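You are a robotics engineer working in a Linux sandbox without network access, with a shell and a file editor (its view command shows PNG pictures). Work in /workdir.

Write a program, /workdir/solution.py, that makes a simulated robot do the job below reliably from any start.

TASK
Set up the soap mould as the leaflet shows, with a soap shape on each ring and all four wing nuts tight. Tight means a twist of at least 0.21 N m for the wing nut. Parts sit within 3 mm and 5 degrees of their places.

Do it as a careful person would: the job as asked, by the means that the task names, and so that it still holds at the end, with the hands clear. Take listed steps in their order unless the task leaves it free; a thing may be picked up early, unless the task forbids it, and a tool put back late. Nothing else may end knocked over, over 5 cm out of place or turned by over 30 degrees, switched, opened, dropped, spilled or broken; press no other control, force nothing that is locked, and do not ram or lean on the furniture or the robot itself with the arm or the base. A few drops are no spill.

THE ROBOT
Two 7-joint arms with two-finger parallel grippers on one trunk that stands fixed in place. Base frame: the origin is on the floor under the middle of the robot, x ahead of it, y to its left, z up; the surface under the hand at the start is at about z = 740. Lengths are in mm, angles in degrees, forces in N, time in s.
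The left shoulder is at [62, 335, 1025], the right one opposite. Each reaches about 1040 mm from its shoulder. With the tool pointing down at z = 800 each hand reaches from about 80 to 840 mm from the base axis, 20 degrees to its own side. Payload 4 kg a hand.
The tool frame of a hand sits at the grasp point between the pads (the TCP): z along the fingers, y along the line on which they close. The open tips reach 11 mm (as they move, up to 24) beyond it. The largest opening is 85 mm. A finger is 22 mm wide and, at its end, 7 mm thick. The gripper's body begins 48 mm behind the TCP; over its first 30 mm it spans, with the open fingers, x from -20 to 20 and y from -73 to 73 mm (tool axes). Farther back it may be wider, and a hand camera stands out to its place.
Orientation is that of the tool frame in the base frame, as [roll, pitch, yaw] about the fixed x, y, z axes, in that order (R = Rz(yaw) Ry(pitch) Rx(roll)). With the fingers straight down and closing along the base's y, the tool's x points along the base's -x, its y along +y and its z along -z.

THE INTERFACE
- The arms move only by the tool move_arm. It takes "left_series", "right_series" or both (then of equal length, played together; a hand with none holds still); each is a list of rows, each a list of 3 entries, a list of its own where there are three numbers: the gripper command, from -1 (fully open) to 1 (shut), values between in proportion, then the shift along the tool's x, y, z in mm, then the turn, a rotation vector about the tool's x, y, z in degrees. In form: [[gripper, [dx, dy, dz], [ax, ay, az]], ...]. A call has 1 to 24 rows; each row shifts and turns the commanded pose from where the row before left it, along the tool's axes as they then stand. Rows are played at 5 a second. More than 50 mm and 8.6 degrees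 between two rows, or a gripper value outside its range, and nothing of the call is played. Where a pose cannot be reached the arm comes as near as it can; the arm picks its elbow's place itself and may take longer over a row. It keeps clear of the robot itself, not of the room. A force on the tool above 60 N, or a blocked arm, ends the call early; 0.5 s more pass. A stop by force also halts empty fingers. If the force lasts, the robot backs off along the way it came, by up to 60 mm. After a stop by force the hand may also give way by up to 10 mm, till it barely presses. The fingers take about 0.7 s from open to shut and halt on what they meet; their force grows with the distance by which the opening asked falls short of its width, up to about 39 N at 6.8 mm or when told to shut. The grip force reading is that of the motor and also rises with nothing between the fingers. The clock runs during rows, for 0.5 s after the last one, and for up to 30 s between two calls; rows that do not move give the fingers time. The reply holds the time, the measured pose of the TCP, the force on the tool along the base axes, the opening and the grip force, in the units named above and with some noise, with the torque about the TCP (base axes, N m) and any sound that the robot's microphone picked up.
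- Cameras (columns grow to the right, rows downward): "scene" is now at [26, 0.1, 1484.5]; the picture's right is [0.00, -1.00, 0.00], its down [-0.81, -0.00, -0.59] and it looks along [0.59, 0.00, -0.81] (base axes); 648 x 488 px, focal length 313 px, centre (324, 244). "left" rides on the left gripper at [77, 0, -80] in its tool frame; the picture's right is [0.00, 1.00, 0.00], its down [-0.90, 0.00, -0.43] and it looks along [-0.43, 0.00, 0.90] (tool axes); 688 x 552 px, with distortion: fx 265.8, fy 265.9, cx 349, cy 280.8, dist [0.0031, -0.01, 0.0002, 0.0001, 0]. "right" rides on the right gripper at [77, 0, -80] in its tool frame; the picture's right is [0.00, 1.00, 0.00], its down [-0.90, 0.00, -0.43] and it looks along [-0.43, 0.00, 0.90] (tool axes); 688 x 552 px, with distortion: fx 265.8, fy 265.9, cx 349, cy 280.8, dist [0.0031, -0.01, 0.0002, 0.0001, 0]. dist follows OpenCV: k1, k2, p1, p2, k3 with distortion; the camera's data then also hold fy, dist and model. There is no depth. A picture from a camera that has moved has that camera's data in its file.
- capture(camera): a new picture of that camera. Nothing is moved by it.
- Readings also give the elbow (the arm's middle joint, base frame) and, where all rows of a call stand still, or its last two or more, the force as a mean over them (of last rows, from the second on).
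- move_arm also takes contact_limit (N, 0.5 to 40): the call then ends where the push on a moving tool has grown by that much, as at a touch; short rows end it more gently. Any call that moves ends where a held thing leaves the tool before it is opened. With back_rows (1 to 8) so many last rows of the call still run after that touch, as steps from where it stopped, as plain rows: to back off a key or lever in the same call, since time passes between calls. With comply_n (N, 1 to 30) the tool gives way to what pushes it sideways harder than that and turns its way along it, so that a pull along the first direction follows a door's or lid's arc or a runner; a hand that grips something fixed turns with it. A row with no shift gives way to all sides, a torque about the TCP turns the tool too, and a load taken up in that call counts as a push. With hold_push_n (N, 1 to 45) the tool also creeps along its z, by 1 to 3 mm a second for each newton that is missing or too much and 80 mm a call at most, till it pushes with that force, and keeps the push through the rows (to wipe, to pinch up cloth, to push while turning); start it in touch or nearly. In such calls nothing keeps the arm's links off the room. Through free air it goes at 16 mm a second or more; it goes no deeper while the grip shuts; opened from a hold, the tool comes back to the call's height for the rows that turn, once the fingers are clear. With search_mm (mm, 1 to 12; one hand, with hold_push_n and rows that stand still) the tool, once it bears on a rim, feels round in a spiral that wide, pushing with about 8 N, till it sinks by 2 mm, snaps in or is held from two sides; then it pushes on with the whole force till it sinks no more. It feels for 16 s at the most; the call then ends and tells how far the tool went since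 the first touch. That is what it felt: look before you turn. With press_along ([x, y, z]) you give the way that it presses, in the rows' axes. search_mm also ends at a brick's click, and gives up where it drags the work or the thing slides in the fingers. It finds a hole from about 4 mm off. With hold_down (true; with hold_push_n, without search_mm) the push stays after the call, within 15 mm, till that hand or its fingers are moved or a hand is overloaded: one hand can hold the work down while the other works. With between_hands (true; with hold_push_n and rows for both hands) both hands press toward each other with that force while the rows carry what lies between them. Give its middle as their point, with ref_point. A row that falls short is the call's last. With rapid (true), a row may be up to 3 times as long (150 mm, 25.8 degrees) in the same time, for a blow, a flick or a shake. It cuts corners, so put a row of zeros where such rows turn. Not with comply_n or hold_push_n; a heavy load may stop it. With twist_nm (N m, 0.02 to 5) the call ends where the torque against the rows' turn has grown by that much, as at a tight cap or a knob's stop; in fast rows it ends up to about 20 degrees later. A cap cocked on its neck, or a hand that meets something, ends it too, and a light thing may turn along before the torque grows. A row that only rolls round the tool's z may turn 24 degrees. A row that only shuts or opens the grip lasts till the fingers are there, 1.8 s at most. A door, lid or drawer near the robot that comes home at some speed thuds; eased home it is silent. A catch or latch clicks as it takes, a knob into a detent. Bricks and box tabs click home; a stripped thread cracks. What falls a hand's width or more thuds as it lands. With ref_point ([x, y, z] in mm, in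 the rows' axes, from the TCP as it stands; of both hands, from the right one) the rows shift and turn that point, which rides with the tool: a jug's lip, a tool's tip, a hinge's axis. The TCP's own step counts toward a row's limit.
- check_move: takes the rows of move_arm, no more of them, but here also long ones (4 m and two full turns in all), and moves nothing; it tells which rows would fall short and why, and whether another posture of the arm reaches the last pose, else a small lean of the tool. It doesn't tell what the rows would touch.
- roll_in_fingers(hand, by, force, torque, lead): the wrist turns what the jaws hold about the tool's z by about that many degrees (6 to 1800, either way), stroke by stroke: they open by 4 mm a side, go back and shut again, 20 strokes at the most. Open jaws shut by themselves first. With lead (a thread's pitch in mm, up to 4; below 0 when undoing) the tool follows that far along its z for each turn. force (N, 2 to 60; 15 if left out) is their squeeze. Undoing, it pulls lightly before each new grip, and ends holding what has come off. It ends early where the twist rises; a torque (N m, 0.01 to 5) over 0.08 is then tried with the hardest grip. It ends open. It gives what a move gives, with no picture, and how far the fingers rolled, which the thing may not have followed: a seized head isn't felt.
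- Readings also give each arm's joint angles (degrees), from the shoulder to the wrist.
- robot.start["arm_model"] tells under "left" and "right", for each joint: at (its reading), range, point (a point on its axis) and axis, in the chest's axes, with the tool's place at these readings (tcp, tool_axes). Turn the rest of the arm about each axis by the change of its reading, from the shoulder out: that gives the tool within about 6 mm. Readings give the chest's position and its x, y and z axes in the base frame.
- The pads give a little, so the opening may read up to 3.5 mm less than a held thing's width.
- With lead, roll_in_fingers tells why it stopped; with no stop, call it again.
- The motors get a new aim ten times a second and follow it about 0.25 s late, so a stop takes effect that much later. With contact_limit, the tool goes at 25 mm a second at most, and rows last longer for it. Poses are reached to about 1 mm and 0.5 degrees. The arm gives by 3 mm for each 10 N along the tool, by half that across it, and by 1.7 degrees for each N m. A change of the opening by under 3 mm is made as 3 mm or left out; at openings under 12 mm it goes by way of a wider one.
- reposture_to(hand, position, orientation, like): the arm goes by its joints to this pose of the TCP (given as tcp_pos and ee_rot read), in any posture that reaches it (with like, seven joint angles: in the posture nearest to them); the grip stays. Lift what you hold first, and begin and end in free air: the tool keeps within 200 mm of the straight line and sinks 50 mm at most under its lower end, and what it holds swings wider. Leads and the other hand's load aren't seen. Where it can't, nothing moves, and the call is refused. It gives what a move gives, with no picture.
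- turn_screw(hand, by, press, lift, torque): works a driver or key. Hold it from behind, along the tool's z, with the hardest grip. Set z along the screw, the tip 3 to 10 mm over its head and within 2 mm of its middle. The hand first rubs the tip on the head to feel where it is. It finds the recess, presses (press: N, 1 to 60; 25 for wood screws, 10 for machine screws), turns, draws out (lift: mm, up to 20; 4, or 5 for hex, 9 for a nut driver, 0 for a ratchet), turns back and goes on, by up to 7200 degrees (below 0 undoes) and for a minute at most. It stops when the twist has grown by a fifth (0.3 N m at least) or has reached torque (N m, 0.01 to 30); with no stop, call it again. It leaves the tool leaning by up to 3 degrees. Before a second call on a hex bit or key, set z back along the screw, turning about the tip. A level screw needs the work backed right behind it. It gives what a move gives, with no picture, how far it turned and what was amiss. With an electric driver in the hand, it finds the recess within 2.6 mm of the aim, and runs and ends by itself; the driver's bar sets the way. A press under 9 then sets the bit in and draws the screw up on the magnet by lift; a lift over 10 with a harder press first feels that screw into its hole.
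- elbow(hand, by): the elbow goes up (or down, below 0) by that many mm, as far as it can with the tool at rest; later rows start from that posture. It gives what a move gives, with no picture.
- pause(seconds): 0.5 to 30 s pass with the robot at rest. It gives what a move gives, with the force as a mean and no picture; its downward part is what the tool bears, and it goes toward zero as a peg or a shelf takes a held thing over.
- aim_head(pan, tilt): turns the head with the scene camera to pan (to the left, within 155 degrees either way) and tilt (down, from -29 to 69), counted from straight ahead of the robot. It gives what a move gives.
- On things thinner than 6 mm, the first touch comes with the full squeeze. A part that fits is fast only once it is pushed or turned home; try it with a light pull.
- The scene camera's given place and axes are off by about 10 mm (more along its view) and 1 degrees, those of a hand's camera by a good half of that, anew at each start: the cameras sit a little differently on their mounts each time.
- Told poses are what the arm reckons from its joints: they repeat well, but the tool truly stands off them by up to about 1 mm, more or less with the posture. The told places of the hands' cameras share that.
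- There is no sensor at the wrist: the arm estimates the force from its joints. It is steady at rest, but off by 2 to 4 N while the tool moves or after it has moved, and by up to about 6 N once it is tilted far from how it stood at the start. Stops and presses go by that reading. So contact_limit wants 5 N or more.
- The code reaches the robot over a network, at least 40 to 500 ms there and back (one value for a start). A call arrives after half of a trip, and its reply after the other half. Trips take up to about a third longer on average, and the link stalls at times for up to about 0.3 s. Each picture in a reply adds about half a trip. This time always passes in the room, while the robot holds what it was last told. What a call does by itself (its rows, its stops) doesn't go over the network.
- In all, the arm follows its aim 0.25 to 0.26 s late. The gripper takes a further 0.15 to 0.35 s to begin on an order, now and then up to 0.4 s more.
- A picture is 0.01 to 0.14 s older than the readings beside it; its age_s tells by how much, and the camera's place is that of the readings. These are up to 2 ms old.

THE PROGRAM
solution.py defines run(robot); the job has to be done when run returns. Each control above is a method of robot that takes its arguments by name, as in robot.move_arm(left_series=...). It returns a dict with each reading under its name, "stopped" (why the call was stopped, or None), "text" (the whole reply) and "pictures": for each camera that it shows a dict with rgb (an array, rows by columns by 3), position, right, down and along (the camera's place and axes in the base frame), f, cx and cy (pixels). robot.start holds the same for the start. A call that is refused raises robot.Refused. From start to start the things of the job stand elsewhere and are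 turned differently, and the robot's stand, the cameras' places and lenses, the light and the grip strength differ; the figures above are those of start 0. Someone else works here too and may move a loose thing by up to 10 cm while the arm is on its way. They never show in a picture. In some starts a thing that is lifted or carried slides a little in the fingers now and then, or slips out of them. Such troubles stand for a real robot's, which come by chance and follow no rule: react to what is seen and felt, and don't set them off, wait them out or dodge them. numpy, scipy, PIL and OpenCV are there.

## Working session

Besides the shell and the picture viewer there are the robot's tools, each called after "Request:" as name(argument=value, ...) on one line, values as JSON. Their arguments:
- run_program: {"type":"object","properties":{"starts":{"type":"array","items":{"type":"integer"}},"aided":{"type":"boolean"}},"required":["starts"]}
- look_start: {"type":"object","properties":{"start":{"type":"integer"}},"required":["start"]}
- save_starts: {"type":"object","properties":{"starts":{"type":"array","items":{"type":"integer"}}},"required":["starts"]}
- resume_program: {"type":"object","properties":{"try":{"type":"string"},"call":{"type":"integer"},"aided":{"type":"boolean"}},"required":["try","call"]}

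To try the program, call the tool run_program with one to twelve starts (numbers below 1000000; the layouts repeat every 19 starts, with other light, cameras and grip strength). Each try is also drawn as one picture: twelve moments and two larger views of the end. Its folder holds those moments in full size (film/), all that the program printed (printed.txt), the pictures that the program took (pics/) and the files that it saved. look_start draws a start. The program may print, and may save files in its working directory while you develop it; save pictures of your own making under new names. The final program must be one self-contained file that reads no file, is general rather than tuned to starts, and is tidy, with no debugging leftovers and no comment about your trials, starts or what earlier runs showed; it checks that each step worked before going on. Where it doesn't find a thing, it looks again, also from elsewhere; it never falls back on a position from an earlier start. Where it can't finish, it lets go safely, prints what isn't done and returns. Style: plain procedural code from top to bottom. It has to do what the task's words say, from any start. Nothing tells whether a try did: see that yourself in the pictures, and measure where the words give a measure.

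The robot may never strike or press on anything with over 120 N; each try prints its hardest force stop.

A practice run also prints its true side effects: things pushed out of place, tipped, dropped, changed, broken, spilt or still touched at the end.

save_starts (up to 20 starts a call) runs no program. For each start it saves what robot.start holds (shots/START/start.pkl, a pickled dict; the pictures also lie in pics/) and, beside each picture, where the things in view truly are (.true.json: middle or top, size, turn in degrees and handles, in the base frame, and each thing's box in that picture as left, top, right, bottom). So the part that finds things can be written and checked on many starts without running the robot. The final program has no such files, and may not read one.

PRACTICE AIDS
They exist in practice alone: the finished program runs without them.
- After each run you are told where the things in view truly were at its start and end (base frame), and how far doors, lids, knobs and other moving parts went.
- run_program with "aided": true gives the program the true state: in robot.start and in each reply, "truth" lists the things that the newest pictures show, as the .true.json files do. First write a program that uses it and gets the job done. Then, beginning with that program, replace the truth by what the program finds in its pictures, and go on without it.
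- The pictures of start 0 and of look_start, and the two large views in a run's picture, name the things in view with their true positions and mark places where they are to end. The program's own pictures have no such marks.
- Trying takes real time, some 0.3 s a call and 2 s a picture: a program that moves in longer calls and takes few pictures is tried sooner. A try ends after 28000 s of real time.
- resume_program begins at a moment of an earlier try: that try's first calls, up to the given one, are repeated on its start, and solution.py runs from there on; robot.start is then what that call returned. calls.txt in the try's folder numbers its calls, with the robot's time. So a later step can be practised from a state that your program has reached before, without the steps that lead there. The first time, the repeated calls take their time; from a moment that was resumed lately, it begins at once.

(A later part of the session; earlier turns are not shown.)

View /workdir/dev/m1.png

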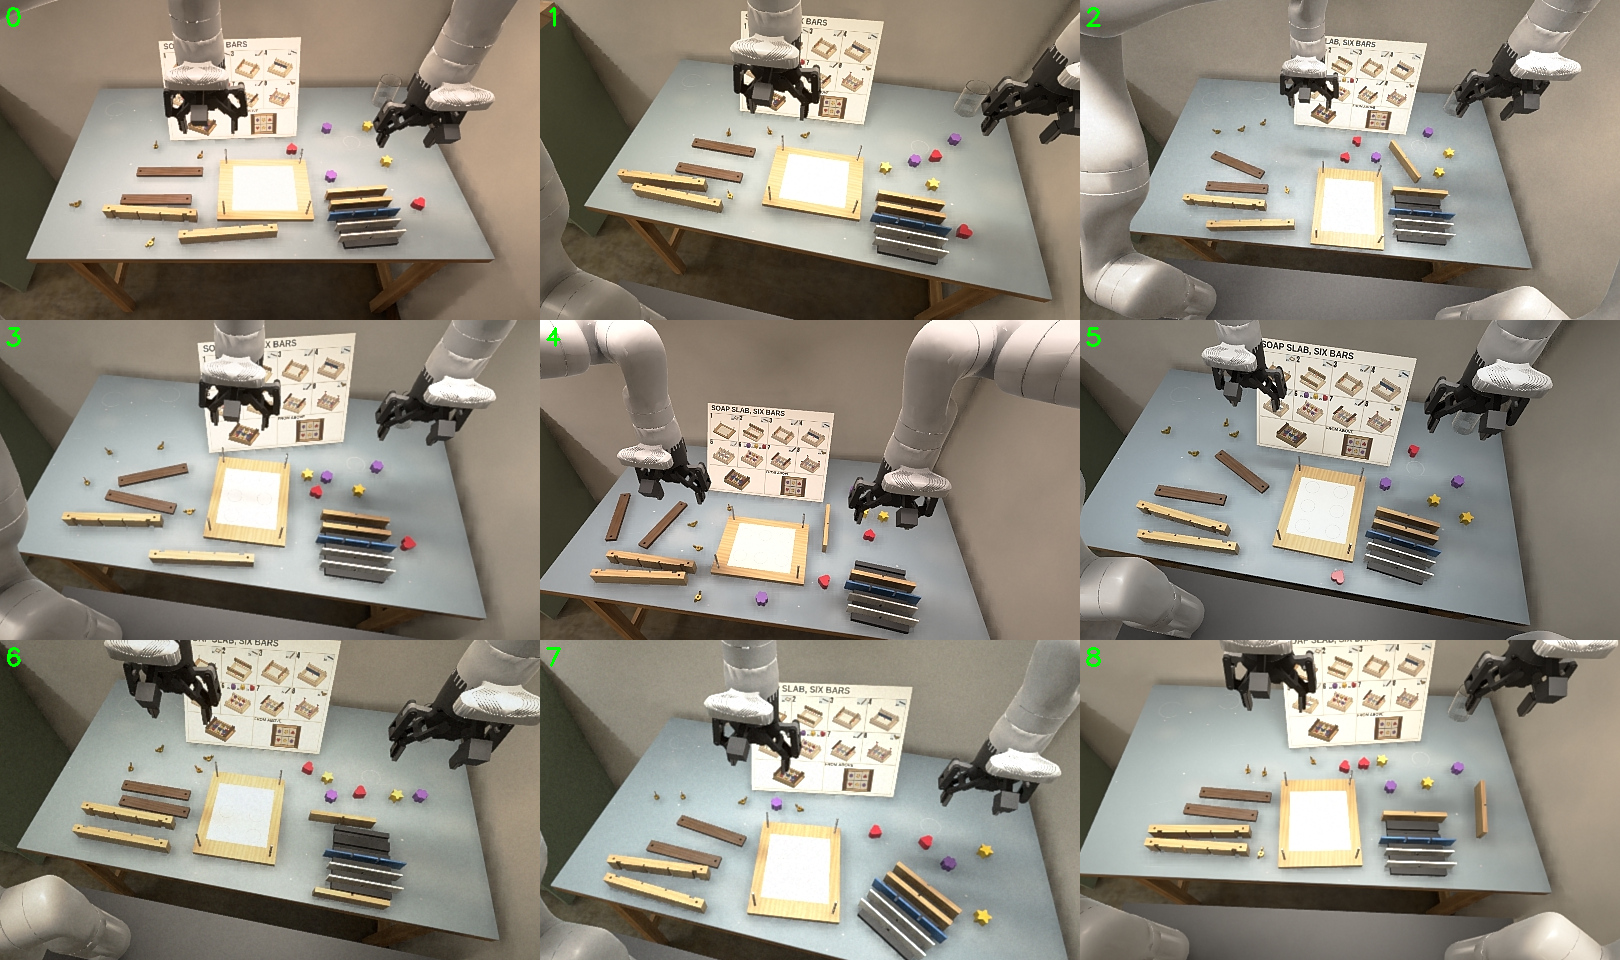

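View /workdir/dev/m2.png

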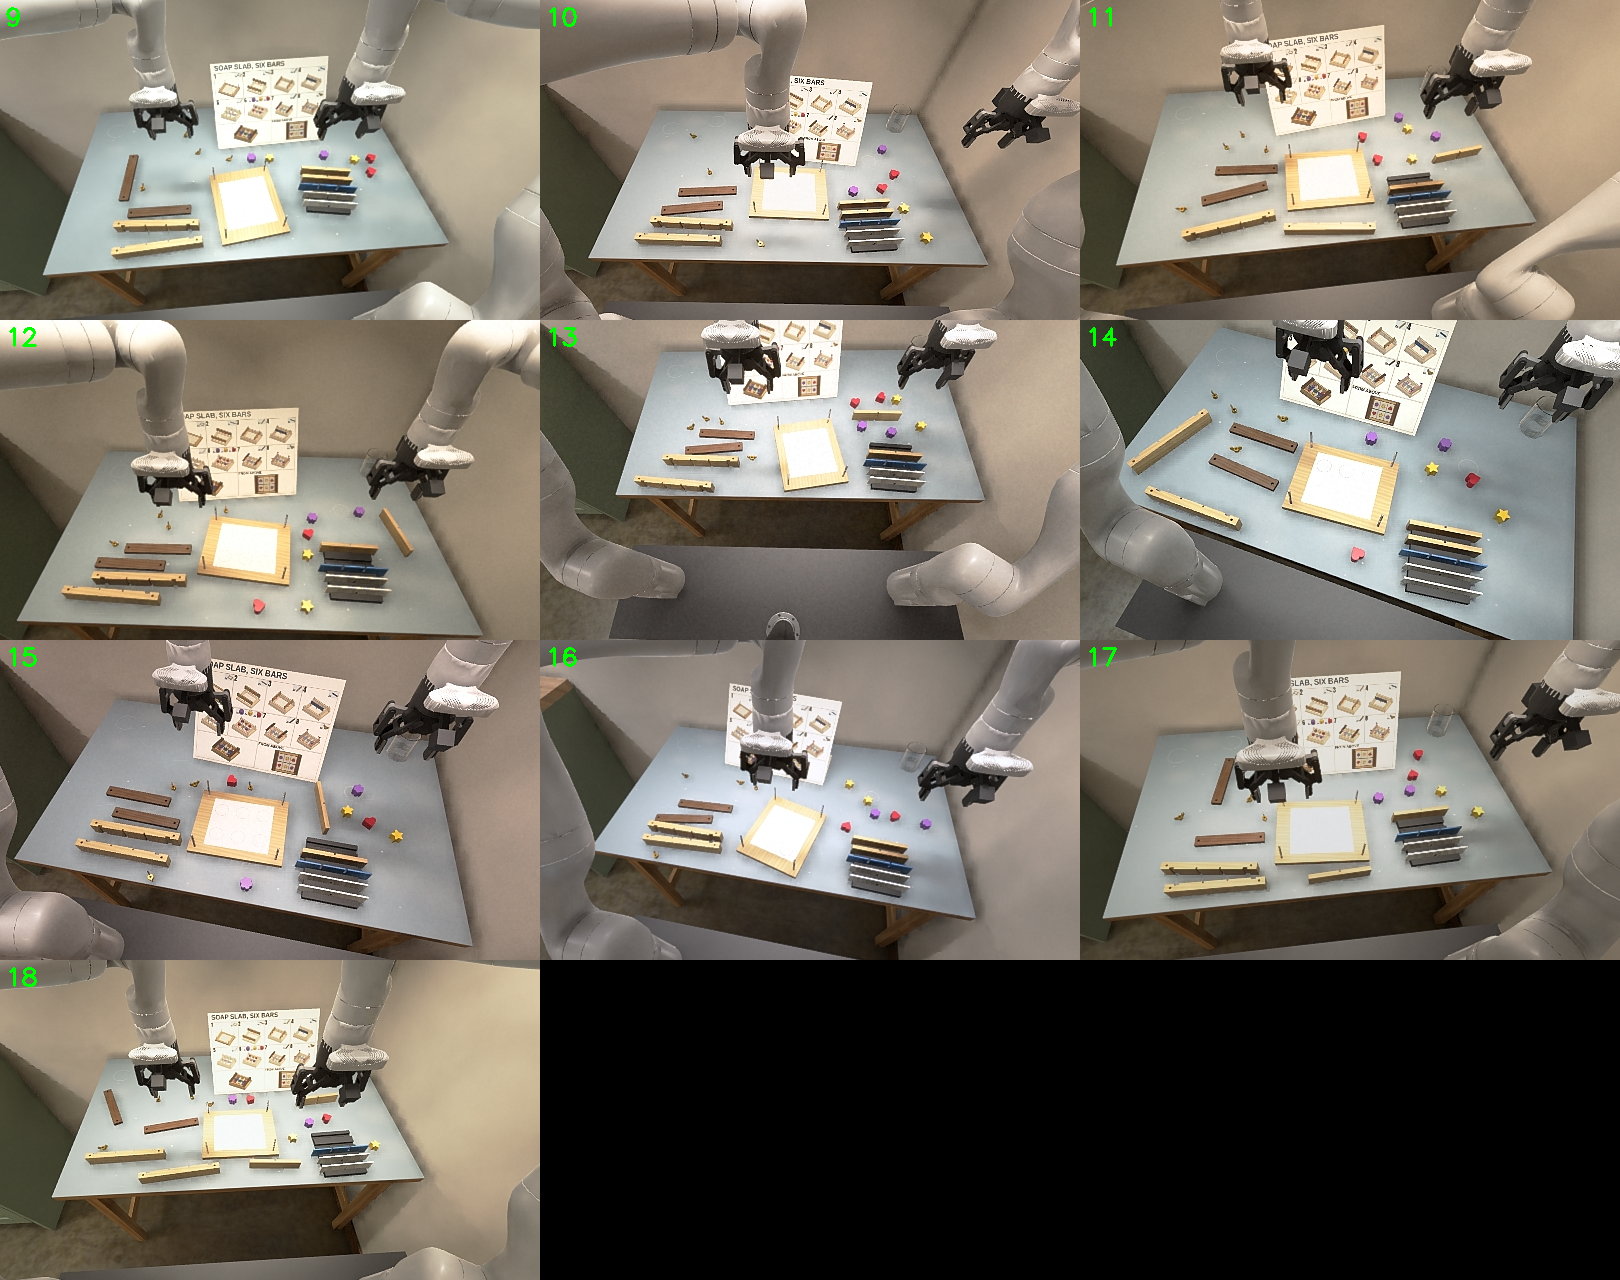

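```bash
cd /workdir; cat > dev/lib0.py <<'E'
import numpy as np, cv2, time, pickle
from scipy.spatial.transform import Rotation as Rot
S={}
def note(r):
    S['r']=r
    return r
def pose(h):
    r=S['r']
    return np.array(r[h+'_tcp_pos'],float), Rot.from_euler('xyz',r[h+'_ee_rot'],degrees=True).as_matrix()
def down(yaw,pitch=0):
    return Rot.from_euler('z',yaw,degrees=True).as_matrix()@np.diag([-1.,1,-1])@Rot.from_euler('y',pitch,degrees=True).as_matrix()
def rows_to(p0,R0,p1,R1,g,step=45,turn=8):
    rv=Rot.from_matrix(R0.T@R1).as_rotvec()
    n=int(max(1,np.ceil(np.linalg.norm(p1-p0)/step),np.ceil(np.degrees(np.linalg.norm(rv))/turn)))
    rows=[];R=R0
    for i in range(n):
        rows.append([g,(R.T@(p1-p0)/n).tolist(),np.degrees(rv/n).tolist()])
        R=R@Rot.from_rotvec(rv/n).as_matrix()
    return rows
def go(robot,h,p,R,g=-1,step=45,turn=8,**kw):
    p=np.array(p,float)
    rows=rows_to(*pose(h),p,R,g,step,turn)
    for i in range(0,len(rows),24):
        r=note(robot.move_arm(**{h+'_series':rows[i:i+24]},**kw))
        if r['stopped']: print('stopped',r['stopped']);break
    q,Q=pose(h)
    print(h,'t',r['t'],'err',np.round(q-p,1),np.round(np.degrees(Rot.from_matrix(Q@R.T).as_rotvec()),2),'J',r[h+'_joint angles'],'F',r[h+'_wrist_force'],list(r['pictures'].keys()))
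    return r
def snap(robot,c,name=None):
    r=robot.capture(camera=c)
    if name: pickle.dump(r,open(name+'.pkl','wb'))
    return r
E
cat dev/lib0.py > solution.py; cat >> solution.py <<'E'
def run(robot):
    note(robot.start)
    print([a for a in dir(robot) if not a.startswith('_')])
    r=go(robot,'left',[500,0,1000],down(0))
    print(r['text'])
    r=snap(robot,'left','a1'); print(r['text'], r.keys())
    for x,y,z,p in [(620,0,940,-35),(680,0,900,-35),(680,-60,850,-35)]:
        go(robot,'left',[x,y,z],down(0,p)); snap(robot,'left',f'b{x}_{y}')
    for x,y,z,p in [(560,-50,930,0),(520,-50,860,20),(440,49,860,0),(440,150,830,0),(470,260,860,0),(530,260,830,0)]:
        go(robot,'left',[x,y,z],down(0,p)); snap(robot,'left',f'c{x}_{y}')
    go(robot,'left',[450,350,1000],down(0))
    for x,y,z,p in [(470,-310,900,0),(400,-310,850,0),(330,-310,830,-15),(600,-252,810,0)]:
        go(robot,'right',[x,y,z],down(0,p)); snap(robot,'right',f'd{x}_{y}')
    snap(robot,'scene','s')
E
```

```text
(no output)
```

Request:
run_program(starts=[0], aided=true)

```text
start 0: the program ran to its end; ended at 23 s after 30 calls; force stops 0; side effects: none; picture: runs/003_start0/film.png
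truly, at the start (base frame, mm): mould base middle [543.0, -50.0, 781.0], turned -90.0 degrees; long divider middle [444.0, -313.0, 768.0], turned -85.0 degrees; long wall middle [390.0, 49.0, 760.0], turned -85.0 degrees; end wall middle [478.0, -310.0, 768.0], turned -85.0 degrees; cross divider middle [380.0, -318.0, 768.0], turned -85.0 degrees; clamp bar middle [507.0, 260.0, 746.0], turned -90.0 degrees; long wall middle [452.0, 263.0, 760.0], turned 87.0 degrees; end wall middle [516.0, -307.0, 768.0], turned -85.0 degrees; cross divider middle [412.0, -316.0, 768.0], turned -85.0 degrees; clamp bar middle [609.0, 235.0, 746.0], turned 90.0 degrees; soap heart middle [486.0, -482.0, 752.0], turned -69.0 degrees; soap star middle [799.0, -412.0, 752.0], turned 163.0 degrees; soap flower middle [792.0, -272.0, 752.0], turned 72.0 degrees; soap flower middle [586.0, -252.0, 752.0], turned 10.0 degrees; soap star middle [644.0, -432.0, 752.0], turned -32.0 degrees; soap heart middle [698.0, -145.0, 752.0], turned 91.0 degrees
truly, at the end (base frame, mm): mould base middle [543.0, -50.0, 781.0], turned -90.0 degrees; long divider middle [444.0, -313.0, 768.0], turned -85.0 degrees; long wall middle [390.0, 49.0, 760.0], turned -85.0 degrees; end wall middle [478.0, -310.0, 768.0], turned -85.0 degrees; cross divider middle [380.0, -318.0, 768.0], turned -85.0 degrees; clamp bar middle [507.0, 260.0, 746.0], turned -90.0 degrees; long wall middle [452.0, 263.0, 760.0], turned 87.0 degrees; end wall middle [516.0, -307.0, 768.0], turned -85.0 degrees; cross divider middle [412.0, -316.0, 768.0], turned -85.0 degrees; clamp bar middle [609.0, 235.0, 746.0], turned 90.0 degrees; soap heart middle [486.0, -482.0, 752.0], turned -69.0 degrees; soap star middle [799.0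, -412.0, 752.0], turned 163.0 degrees; soap flower middle [792.0, -272.0, 752.0], turned 72.0 degrees; soap flower middle [586.0, -252.0, 752.0], turned 10.0 degrees; soap star middle [644.0, -432.0, 752.0], turned -32.0 degrees; soap heart middle [698.0, -145.0, 752.0], turned 91.0 degrees
[500.2, -0.7, 1000.1]
left_ee_rot: [179.9, -0.1, -180.0]
left_wrist_force: [0.1, -0.5, 1.0]
left_wrist_torque: [0.03, -0.07, -0.07]
left_grip_width: 85.2
left_gripper_force: 0.1
left_joint angles: [27.1, 36.8, -19.2, 65.0, 11.6, 80.2, 135.3]
left_elbow: [284.9, 221.1, 1363.0]
right_tcp_pos: [446.6, -310.0, 1046.6]
right_ee_rot: [-180.0, 0.1, -180.0]
right_wrist_force: [-0.5, -1.8, 1.0]
right_wrist_torque: [0.33, -0.11, 0.08]
right_grip_width: 85.2
right_gripper_force: 0.1
right_joint angles: [-48.5, 37.5, -89.5, 92.1, 37.6, 88.1, 137.6]
right_elbow: [218.1, -526.1, 1362.1]
left joints allow a turn about the tool's z of: [60.0, -350.0]
chest position: [-0.1, 0.0, 1024.8]
chest axes: [[1.0, 0.0, 0.0], [0.0, 1.0, 0.0], [0.0, 0.0, 1.0]]
head pan, tilt: [0.0, 54.0]
taken dict_keys(['stopped', 'text', 'taken', 'truth', 'pictures'])
left t 2.9 err [ 0.3 -0.6 -0.5] [-0.08  0.2   0.14] J [39.5, 35.5, -1.7, 88.0, 41.4, 36.0, 109.4] F [-0.5, 0.3, 0.4] []
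left t 4.0 err [0.5 0.6 0.9] [-0.08 -0.1   0.04] J [36.0, 43.7, -1.0, 80.2, 40.1, 33.1, 113.8] F [-0.5, -0.3, 1.2] []
left t 5.1 err [-0.2 -0.3  0.4] [ 0.  -0.3  0.1] J [41.9, 52.0, 1.0, 73.0, 41.1, 34.3, 108.1] F [0.0, 0.8, 0.4] []
left t 6.8 err [0.1 0.4 0.4] [-0.1  0.  -0.3] J [28.8, 51.1, -21.8, 51.0, 17.0, 80.4, 134.5] F [-0.1, 0.2, 0.6] []
left t 8.2 err [-0.6  1.8  0.1] [0.19 0.1  0.03] J [26.8, 64.9, -25.2, 38.8, 9.8, 94.5, 138.1] F [-1.7, 1.1, 0.9] []
left t 10.0 err [-0.2 -0.6 -0.5] [-0.1  0.  -0.1] J [21.9, 36.2, -22.3, 96.3, 16.7, 50.8, 129.2] F [-0.8, -0.1, 1.3] []
left t 11.3 err [-0.4 -0.1 -0.4] [-0.2  0.1 -0.2] J [9.2, 34.2, -22.7, 108.4, 18.9, 41.0, 137.4] F [-0.6, -0.8, 1.5] []
left t 12.7 err [0.  0.7 0.9] [0.1 0.  0.3] J [-7.2, 30.4, -23.7, 107.3, 16.6, 45.6, 154.5] F [-0.8, 0.3, 0.1] []
left t 13.9 err [ 0.1 -0.7 -0.5] [ 0.2 -0.1 -0.2] J [-5.6, 39.3, -22.0, 97.5, 19.3, 47.0, 154.9] F [-2.6, 0.4, 1.2] []
left t 15.8 err [-0.4  0.   0.7] [-0.1 -0.1  0.1] J [-24.7, 16.0, -27.6, 98.5, 7.9, 67.4, 174.8] F [0.1, 0.7, 1.0] []
right t 17.3 err [-1.   0.  -0.1] [-0. -0.  0.] J [-41.6, 47.9, -76.3, 104.7, 50.0, 70.1, 129.6] F [0.4, -2.1, 0.9] []
right t 18.4 err [-0.1  0.4  0.4] [ 0.  -0.2  0. ] J [-44.4, 46.9, -75.1, 121.0, 55.5, 59.1, 119.1] F [-0.4, -2.8, 2.8] []
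right t 19.8 err [ 7.9 -0.7  1.9] [ 0.1   1.8  -0.28] J [-47.5, 38.3, -75.9, 145.0, 81.0, 42.0, 87.1] F [-0.2, -0.5, 1.3] []
right t 22.5 err [0.5 0.8 0.9] [ 0.2 -0.2  0.4] J [-22.5, 64.6, -66.1, 81.9, 60.1, 72.1, 131.1] F [-0.8, -1.2, 1.1] []
```

```bash
cd /workdir; ls runs/003_start0 runs/003_start0/pics; head -30 runs/003_start0/printed.txt; cat runs/003_start0/calls.txt | head -20; ls
```

```text
runs/003_start0:
a1.pkl
b620_0.pkl
b680_-60.pkl
b680_0.pkl
c440_150.pkl
c440_49.pkl
c470_260.pkl
c520_-50.pkl
c530_260.pkl
c560_-50.pkl
calls.txt
d330_-310.pkl
d400_-310.pkl
d470_-310.pkl
d600_-252.pkl
film
film.png
pics
printed.txt
s.pkl
solution.py

runs/003_start0/pics:
000_left.json
000_left.png
000_right.json
000_right.png
000_scene.json
000_scene.png
002_left.json
002_left.png
004_left.json
004_left.png
006_left.json
006_left.png
009_left.json
009_left.png
011_left.json
011_left.png
013_left.json
013_left.png
015_left.json
015_left.png
018_left.json
018_left.png
020_left.json
020_left.png
022_left.json
022_left.png
026_right.json
026_right.png
028_right.json
028_right.png
030_right.json
030_right.png
033_right.json
033_right.png
034_scene.json
034_scene.png
['Refused', 'start']
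left t 1.2 err [ 0.2 -0.7  0.1] [ 0.1  0.1 -0. ] J [27.1, 36.8, -19.2, 65.0, 11.6, 80.2, 135.3] F [0.1, -0.5, 1.0] []
t: 1.2
left_tcp_pos: [500.2, -0.7, 1000.1]
left_ee_rot: [179.9, -0.1, -180.0]
left_wrist_force: [0.1, -0.5, 1.0]
left_wrist_torque: [0.03, -0.07, -0.07]
left_grip_width: 85.2
left_gripper_force: 0.1
left_joint angles: [27.1, 36.8, -19.2, 65.0, 11.6, 80.2, 135.3]
left_elbow: [284.9, 221.1, 1363.0]
right_tcp_pos: [446.6, -310.0, 1046.6]
right_ee_rot: [-180.0, 0.1, -180.0]
right_wrist_force: [-0.5, -1.8, 1.0]
right_wrist_torque: [0.33, -0.11, 0.08]
right_grip_width: 85.2
right_gripper_force: 0.1
right_joint angles: [-48.5, 37.5, -89.5, 92.1, 37.6, 88.1, 137.6]
right_elbow: [218.1, -526.1, 1362.1]
left joints allow a turn about the tool's z of: [60.0, -350.0]
chest position: [-0.1, 0.0, 1024.8]
chest axes: [[1.0, 0.0, 0.0], [0.0, 1.0, 0.0], [0.0, 0.0, 1.0]]
head pan, tilt: [0.0, 54.0]
taken dict_keys(['stopped', 'text', 'taken', 'truth', 'pictures'])
left t 2.9 err [ 0.3 -0.6 -0.5] [-0.08  0.2   0.14] J [39.5, 35.5, -1.7, 88.0, 41.4, 36.0, 109.4] F [-0.5, 0.3, 0.4] []
left t 4.0 err [0.5 0.6 0.9] [-0.08 -0.1   0.04] J [36.0, 43.7, -1.0, 80.2, 40.1, 33.1, 113.8] F [-0.5, -0.3, 1.2] []
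left t 5.1 err [-0.2 -0.3  0.4] [ 0.  -0.3  0.1] J [41.9, 52.0, 1.0, 73.0, 41.1, 34.3, 108.1] F [0.0, 0.8, 0.4] []
left t 6.8 err [0.1 0.4 0.4] [-0.1  0.  -0.3] J [28.8, 51.1, -21.8, 51.0, 17.0, 80.4, 134.5] F [-0.1, 0.2, 0.6] []
left t 8.2 err [-0.6  1.8  0.1] [0.19 0.1  0.03] J [26.8, 64.9, -25.2, 38.8, 9.8, 94.5, 138.1] F [-1.7, 1.1, 0.9] []
left t 10.0 err [-0.2 -0.6 -0.5] [-0.1  0.  -0.1] J [21.9, 36.2, -22.3, 96.3, 16.7, 50.8, 129.2] F [-0.8, -0.1, 1.3] []
1 1.2 s move_arm
2 1.3 s capture
3 2.9 s move_arm
4 3.0 s capture
5 4.0 s move_arm
6 4.1 s capture
7 5.1 s move_arm
8 5.2 s capture
9 6.8 s move_arm
10 6.8 s capture
11 8.2 s move_arm
12 8.2 s capture
13 10.0 s move_arm
14 10.1 s capture
15 11.3 s move_arm
16 11.3 s capture
17 12.7 s move_arm
18 12.8 s capture
19 13.9 s move_arm
20 14.0 s capture
dev
pics
runs
shots
solution.py
start0
```

```bash
cd /workdir; cat > dev/grid.py <<'E'
import sys, cv2, numpy as np
# grid.py out cols scale rot files...
out,cols,sc,rot=sys.argv[1],int(sys.argv[2]),float(sys.argv[3]),int(sys.argv[4])
ims=[]
for f in sys.argv[5:]:
    im=cv2.imread(f)
    if rot: im=im[::-1,::-1].copy()
    im=cv2.resize(im,None,fx=sc,fy=sc,interpolation=cv2.INTER_CUBIC if sc>1 else cv2.INTER_AREA)
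    cv2.putText(im,f.split('/')[-1],(5,20),0,0.6,(0,255,0),2)
    ims.append(im)
H=max(i.shape[0] for i in ims);W=max(i.shape[1] for i in ims)
ims=[cv2.copyMakeBorder(i,0,H-i.shape[0],0,W-i.shape[1],0) for i in ims]
while len(ims)%cols: ims.append(ims[0]*0)
cv2.imwrite(out,np.vstack([np.hstack(ims[i:i+cols]) for i in range(0,len(ims),cols)]))
E
P=runs/003_start0/pics; python3 dev/grid.py dev/g.png 1 2.2 1 $P/006_left.png;  python3 dev/grid.py dev/g2.png 1 2.2 1 $P/009_left.png
```

```text
(no output)
```

View /workdir/dev/g.png

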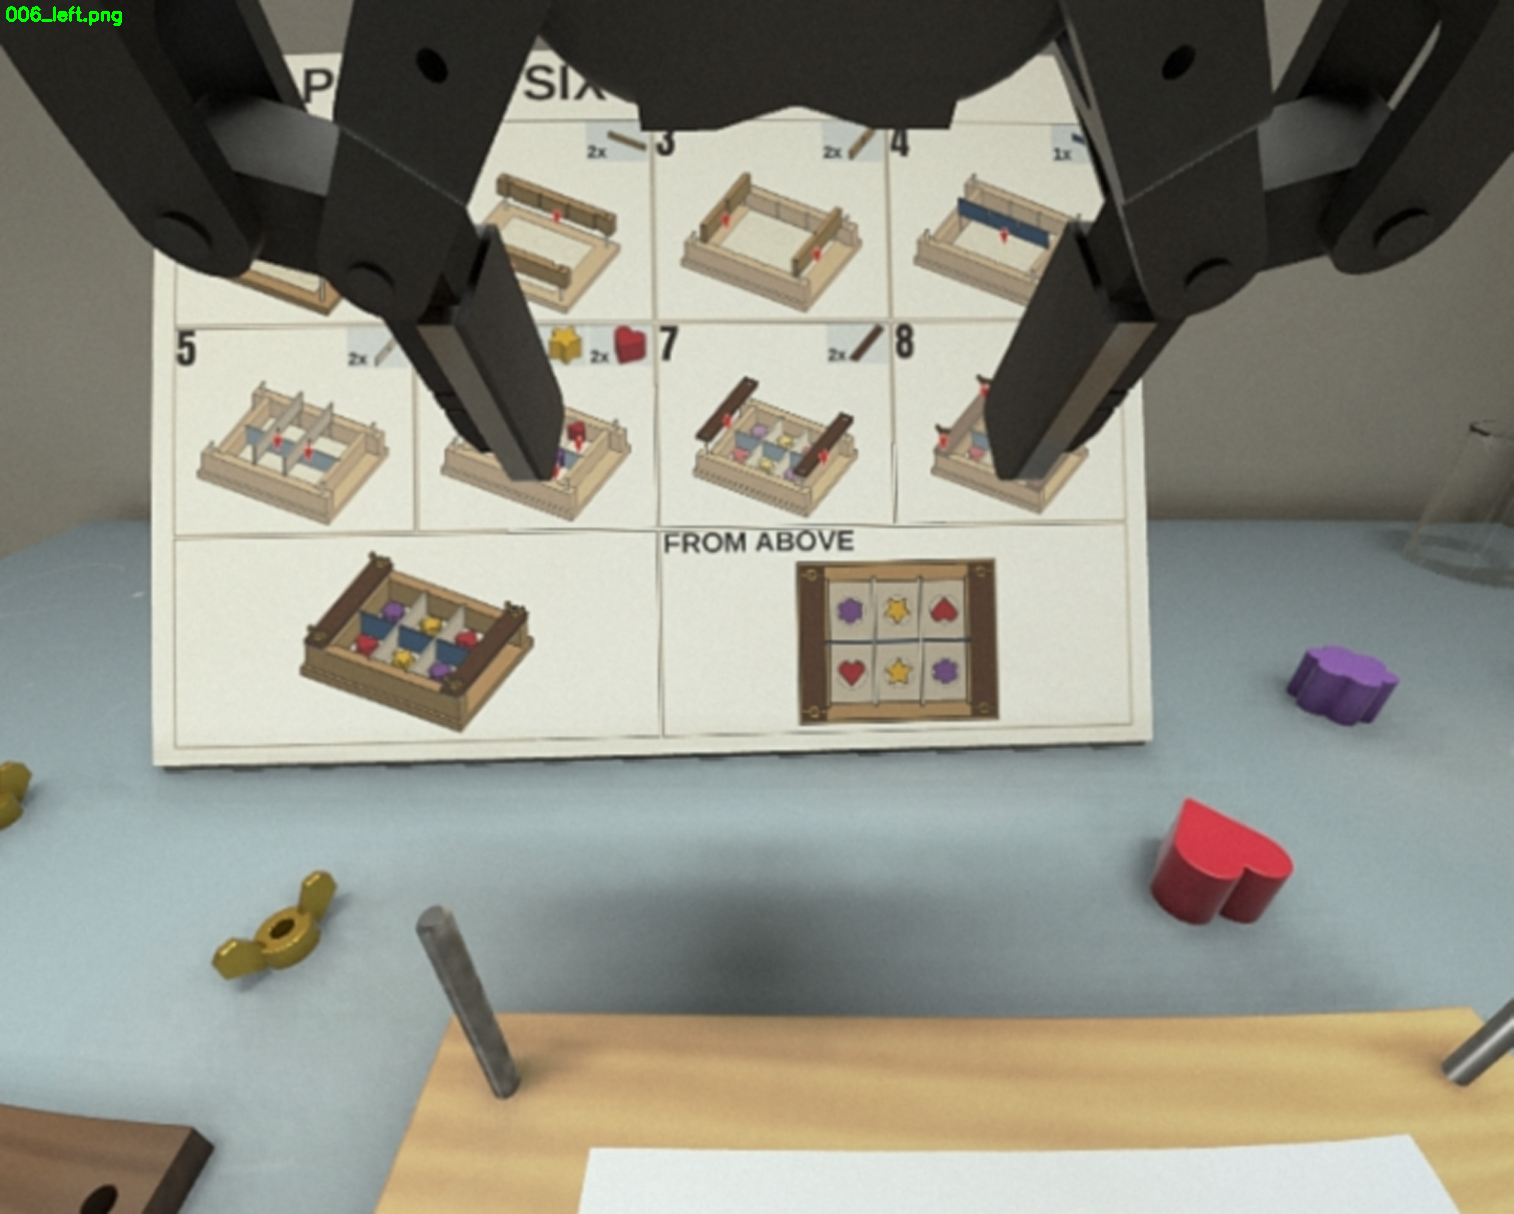

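View /workdir/dev/g2.png

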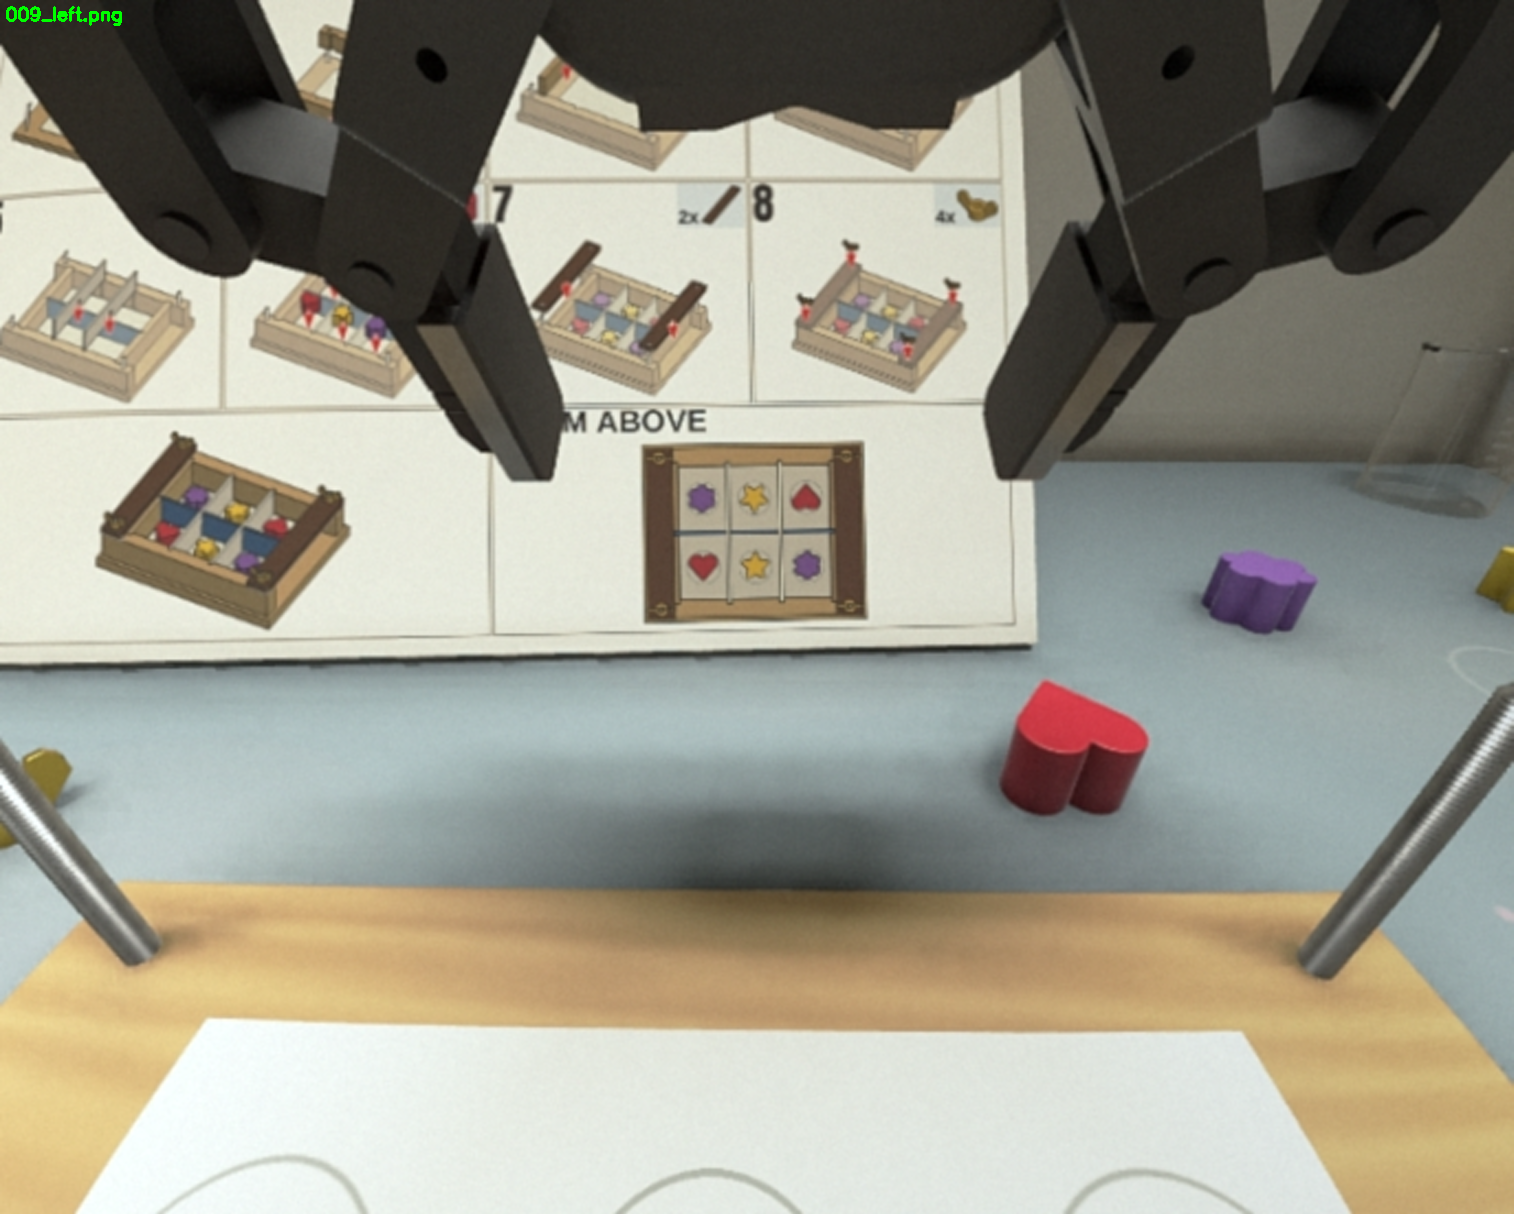

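```bash
cd /workdir; P=runs/003_start0/pics; python3 dev/grid.py dev/g.png 2 1.2 1 $P/011_left.png $P/013_left.png $P/015_left.png $P/018_left.png;  python3 dev/grid.py dev/g2.png 2 1.2 1 $P/020_left.png $P/022_left.png $P/026_right.png $P/028_right.png $P/030_right.png $P/033_right.png
```

```text
(no output)
```

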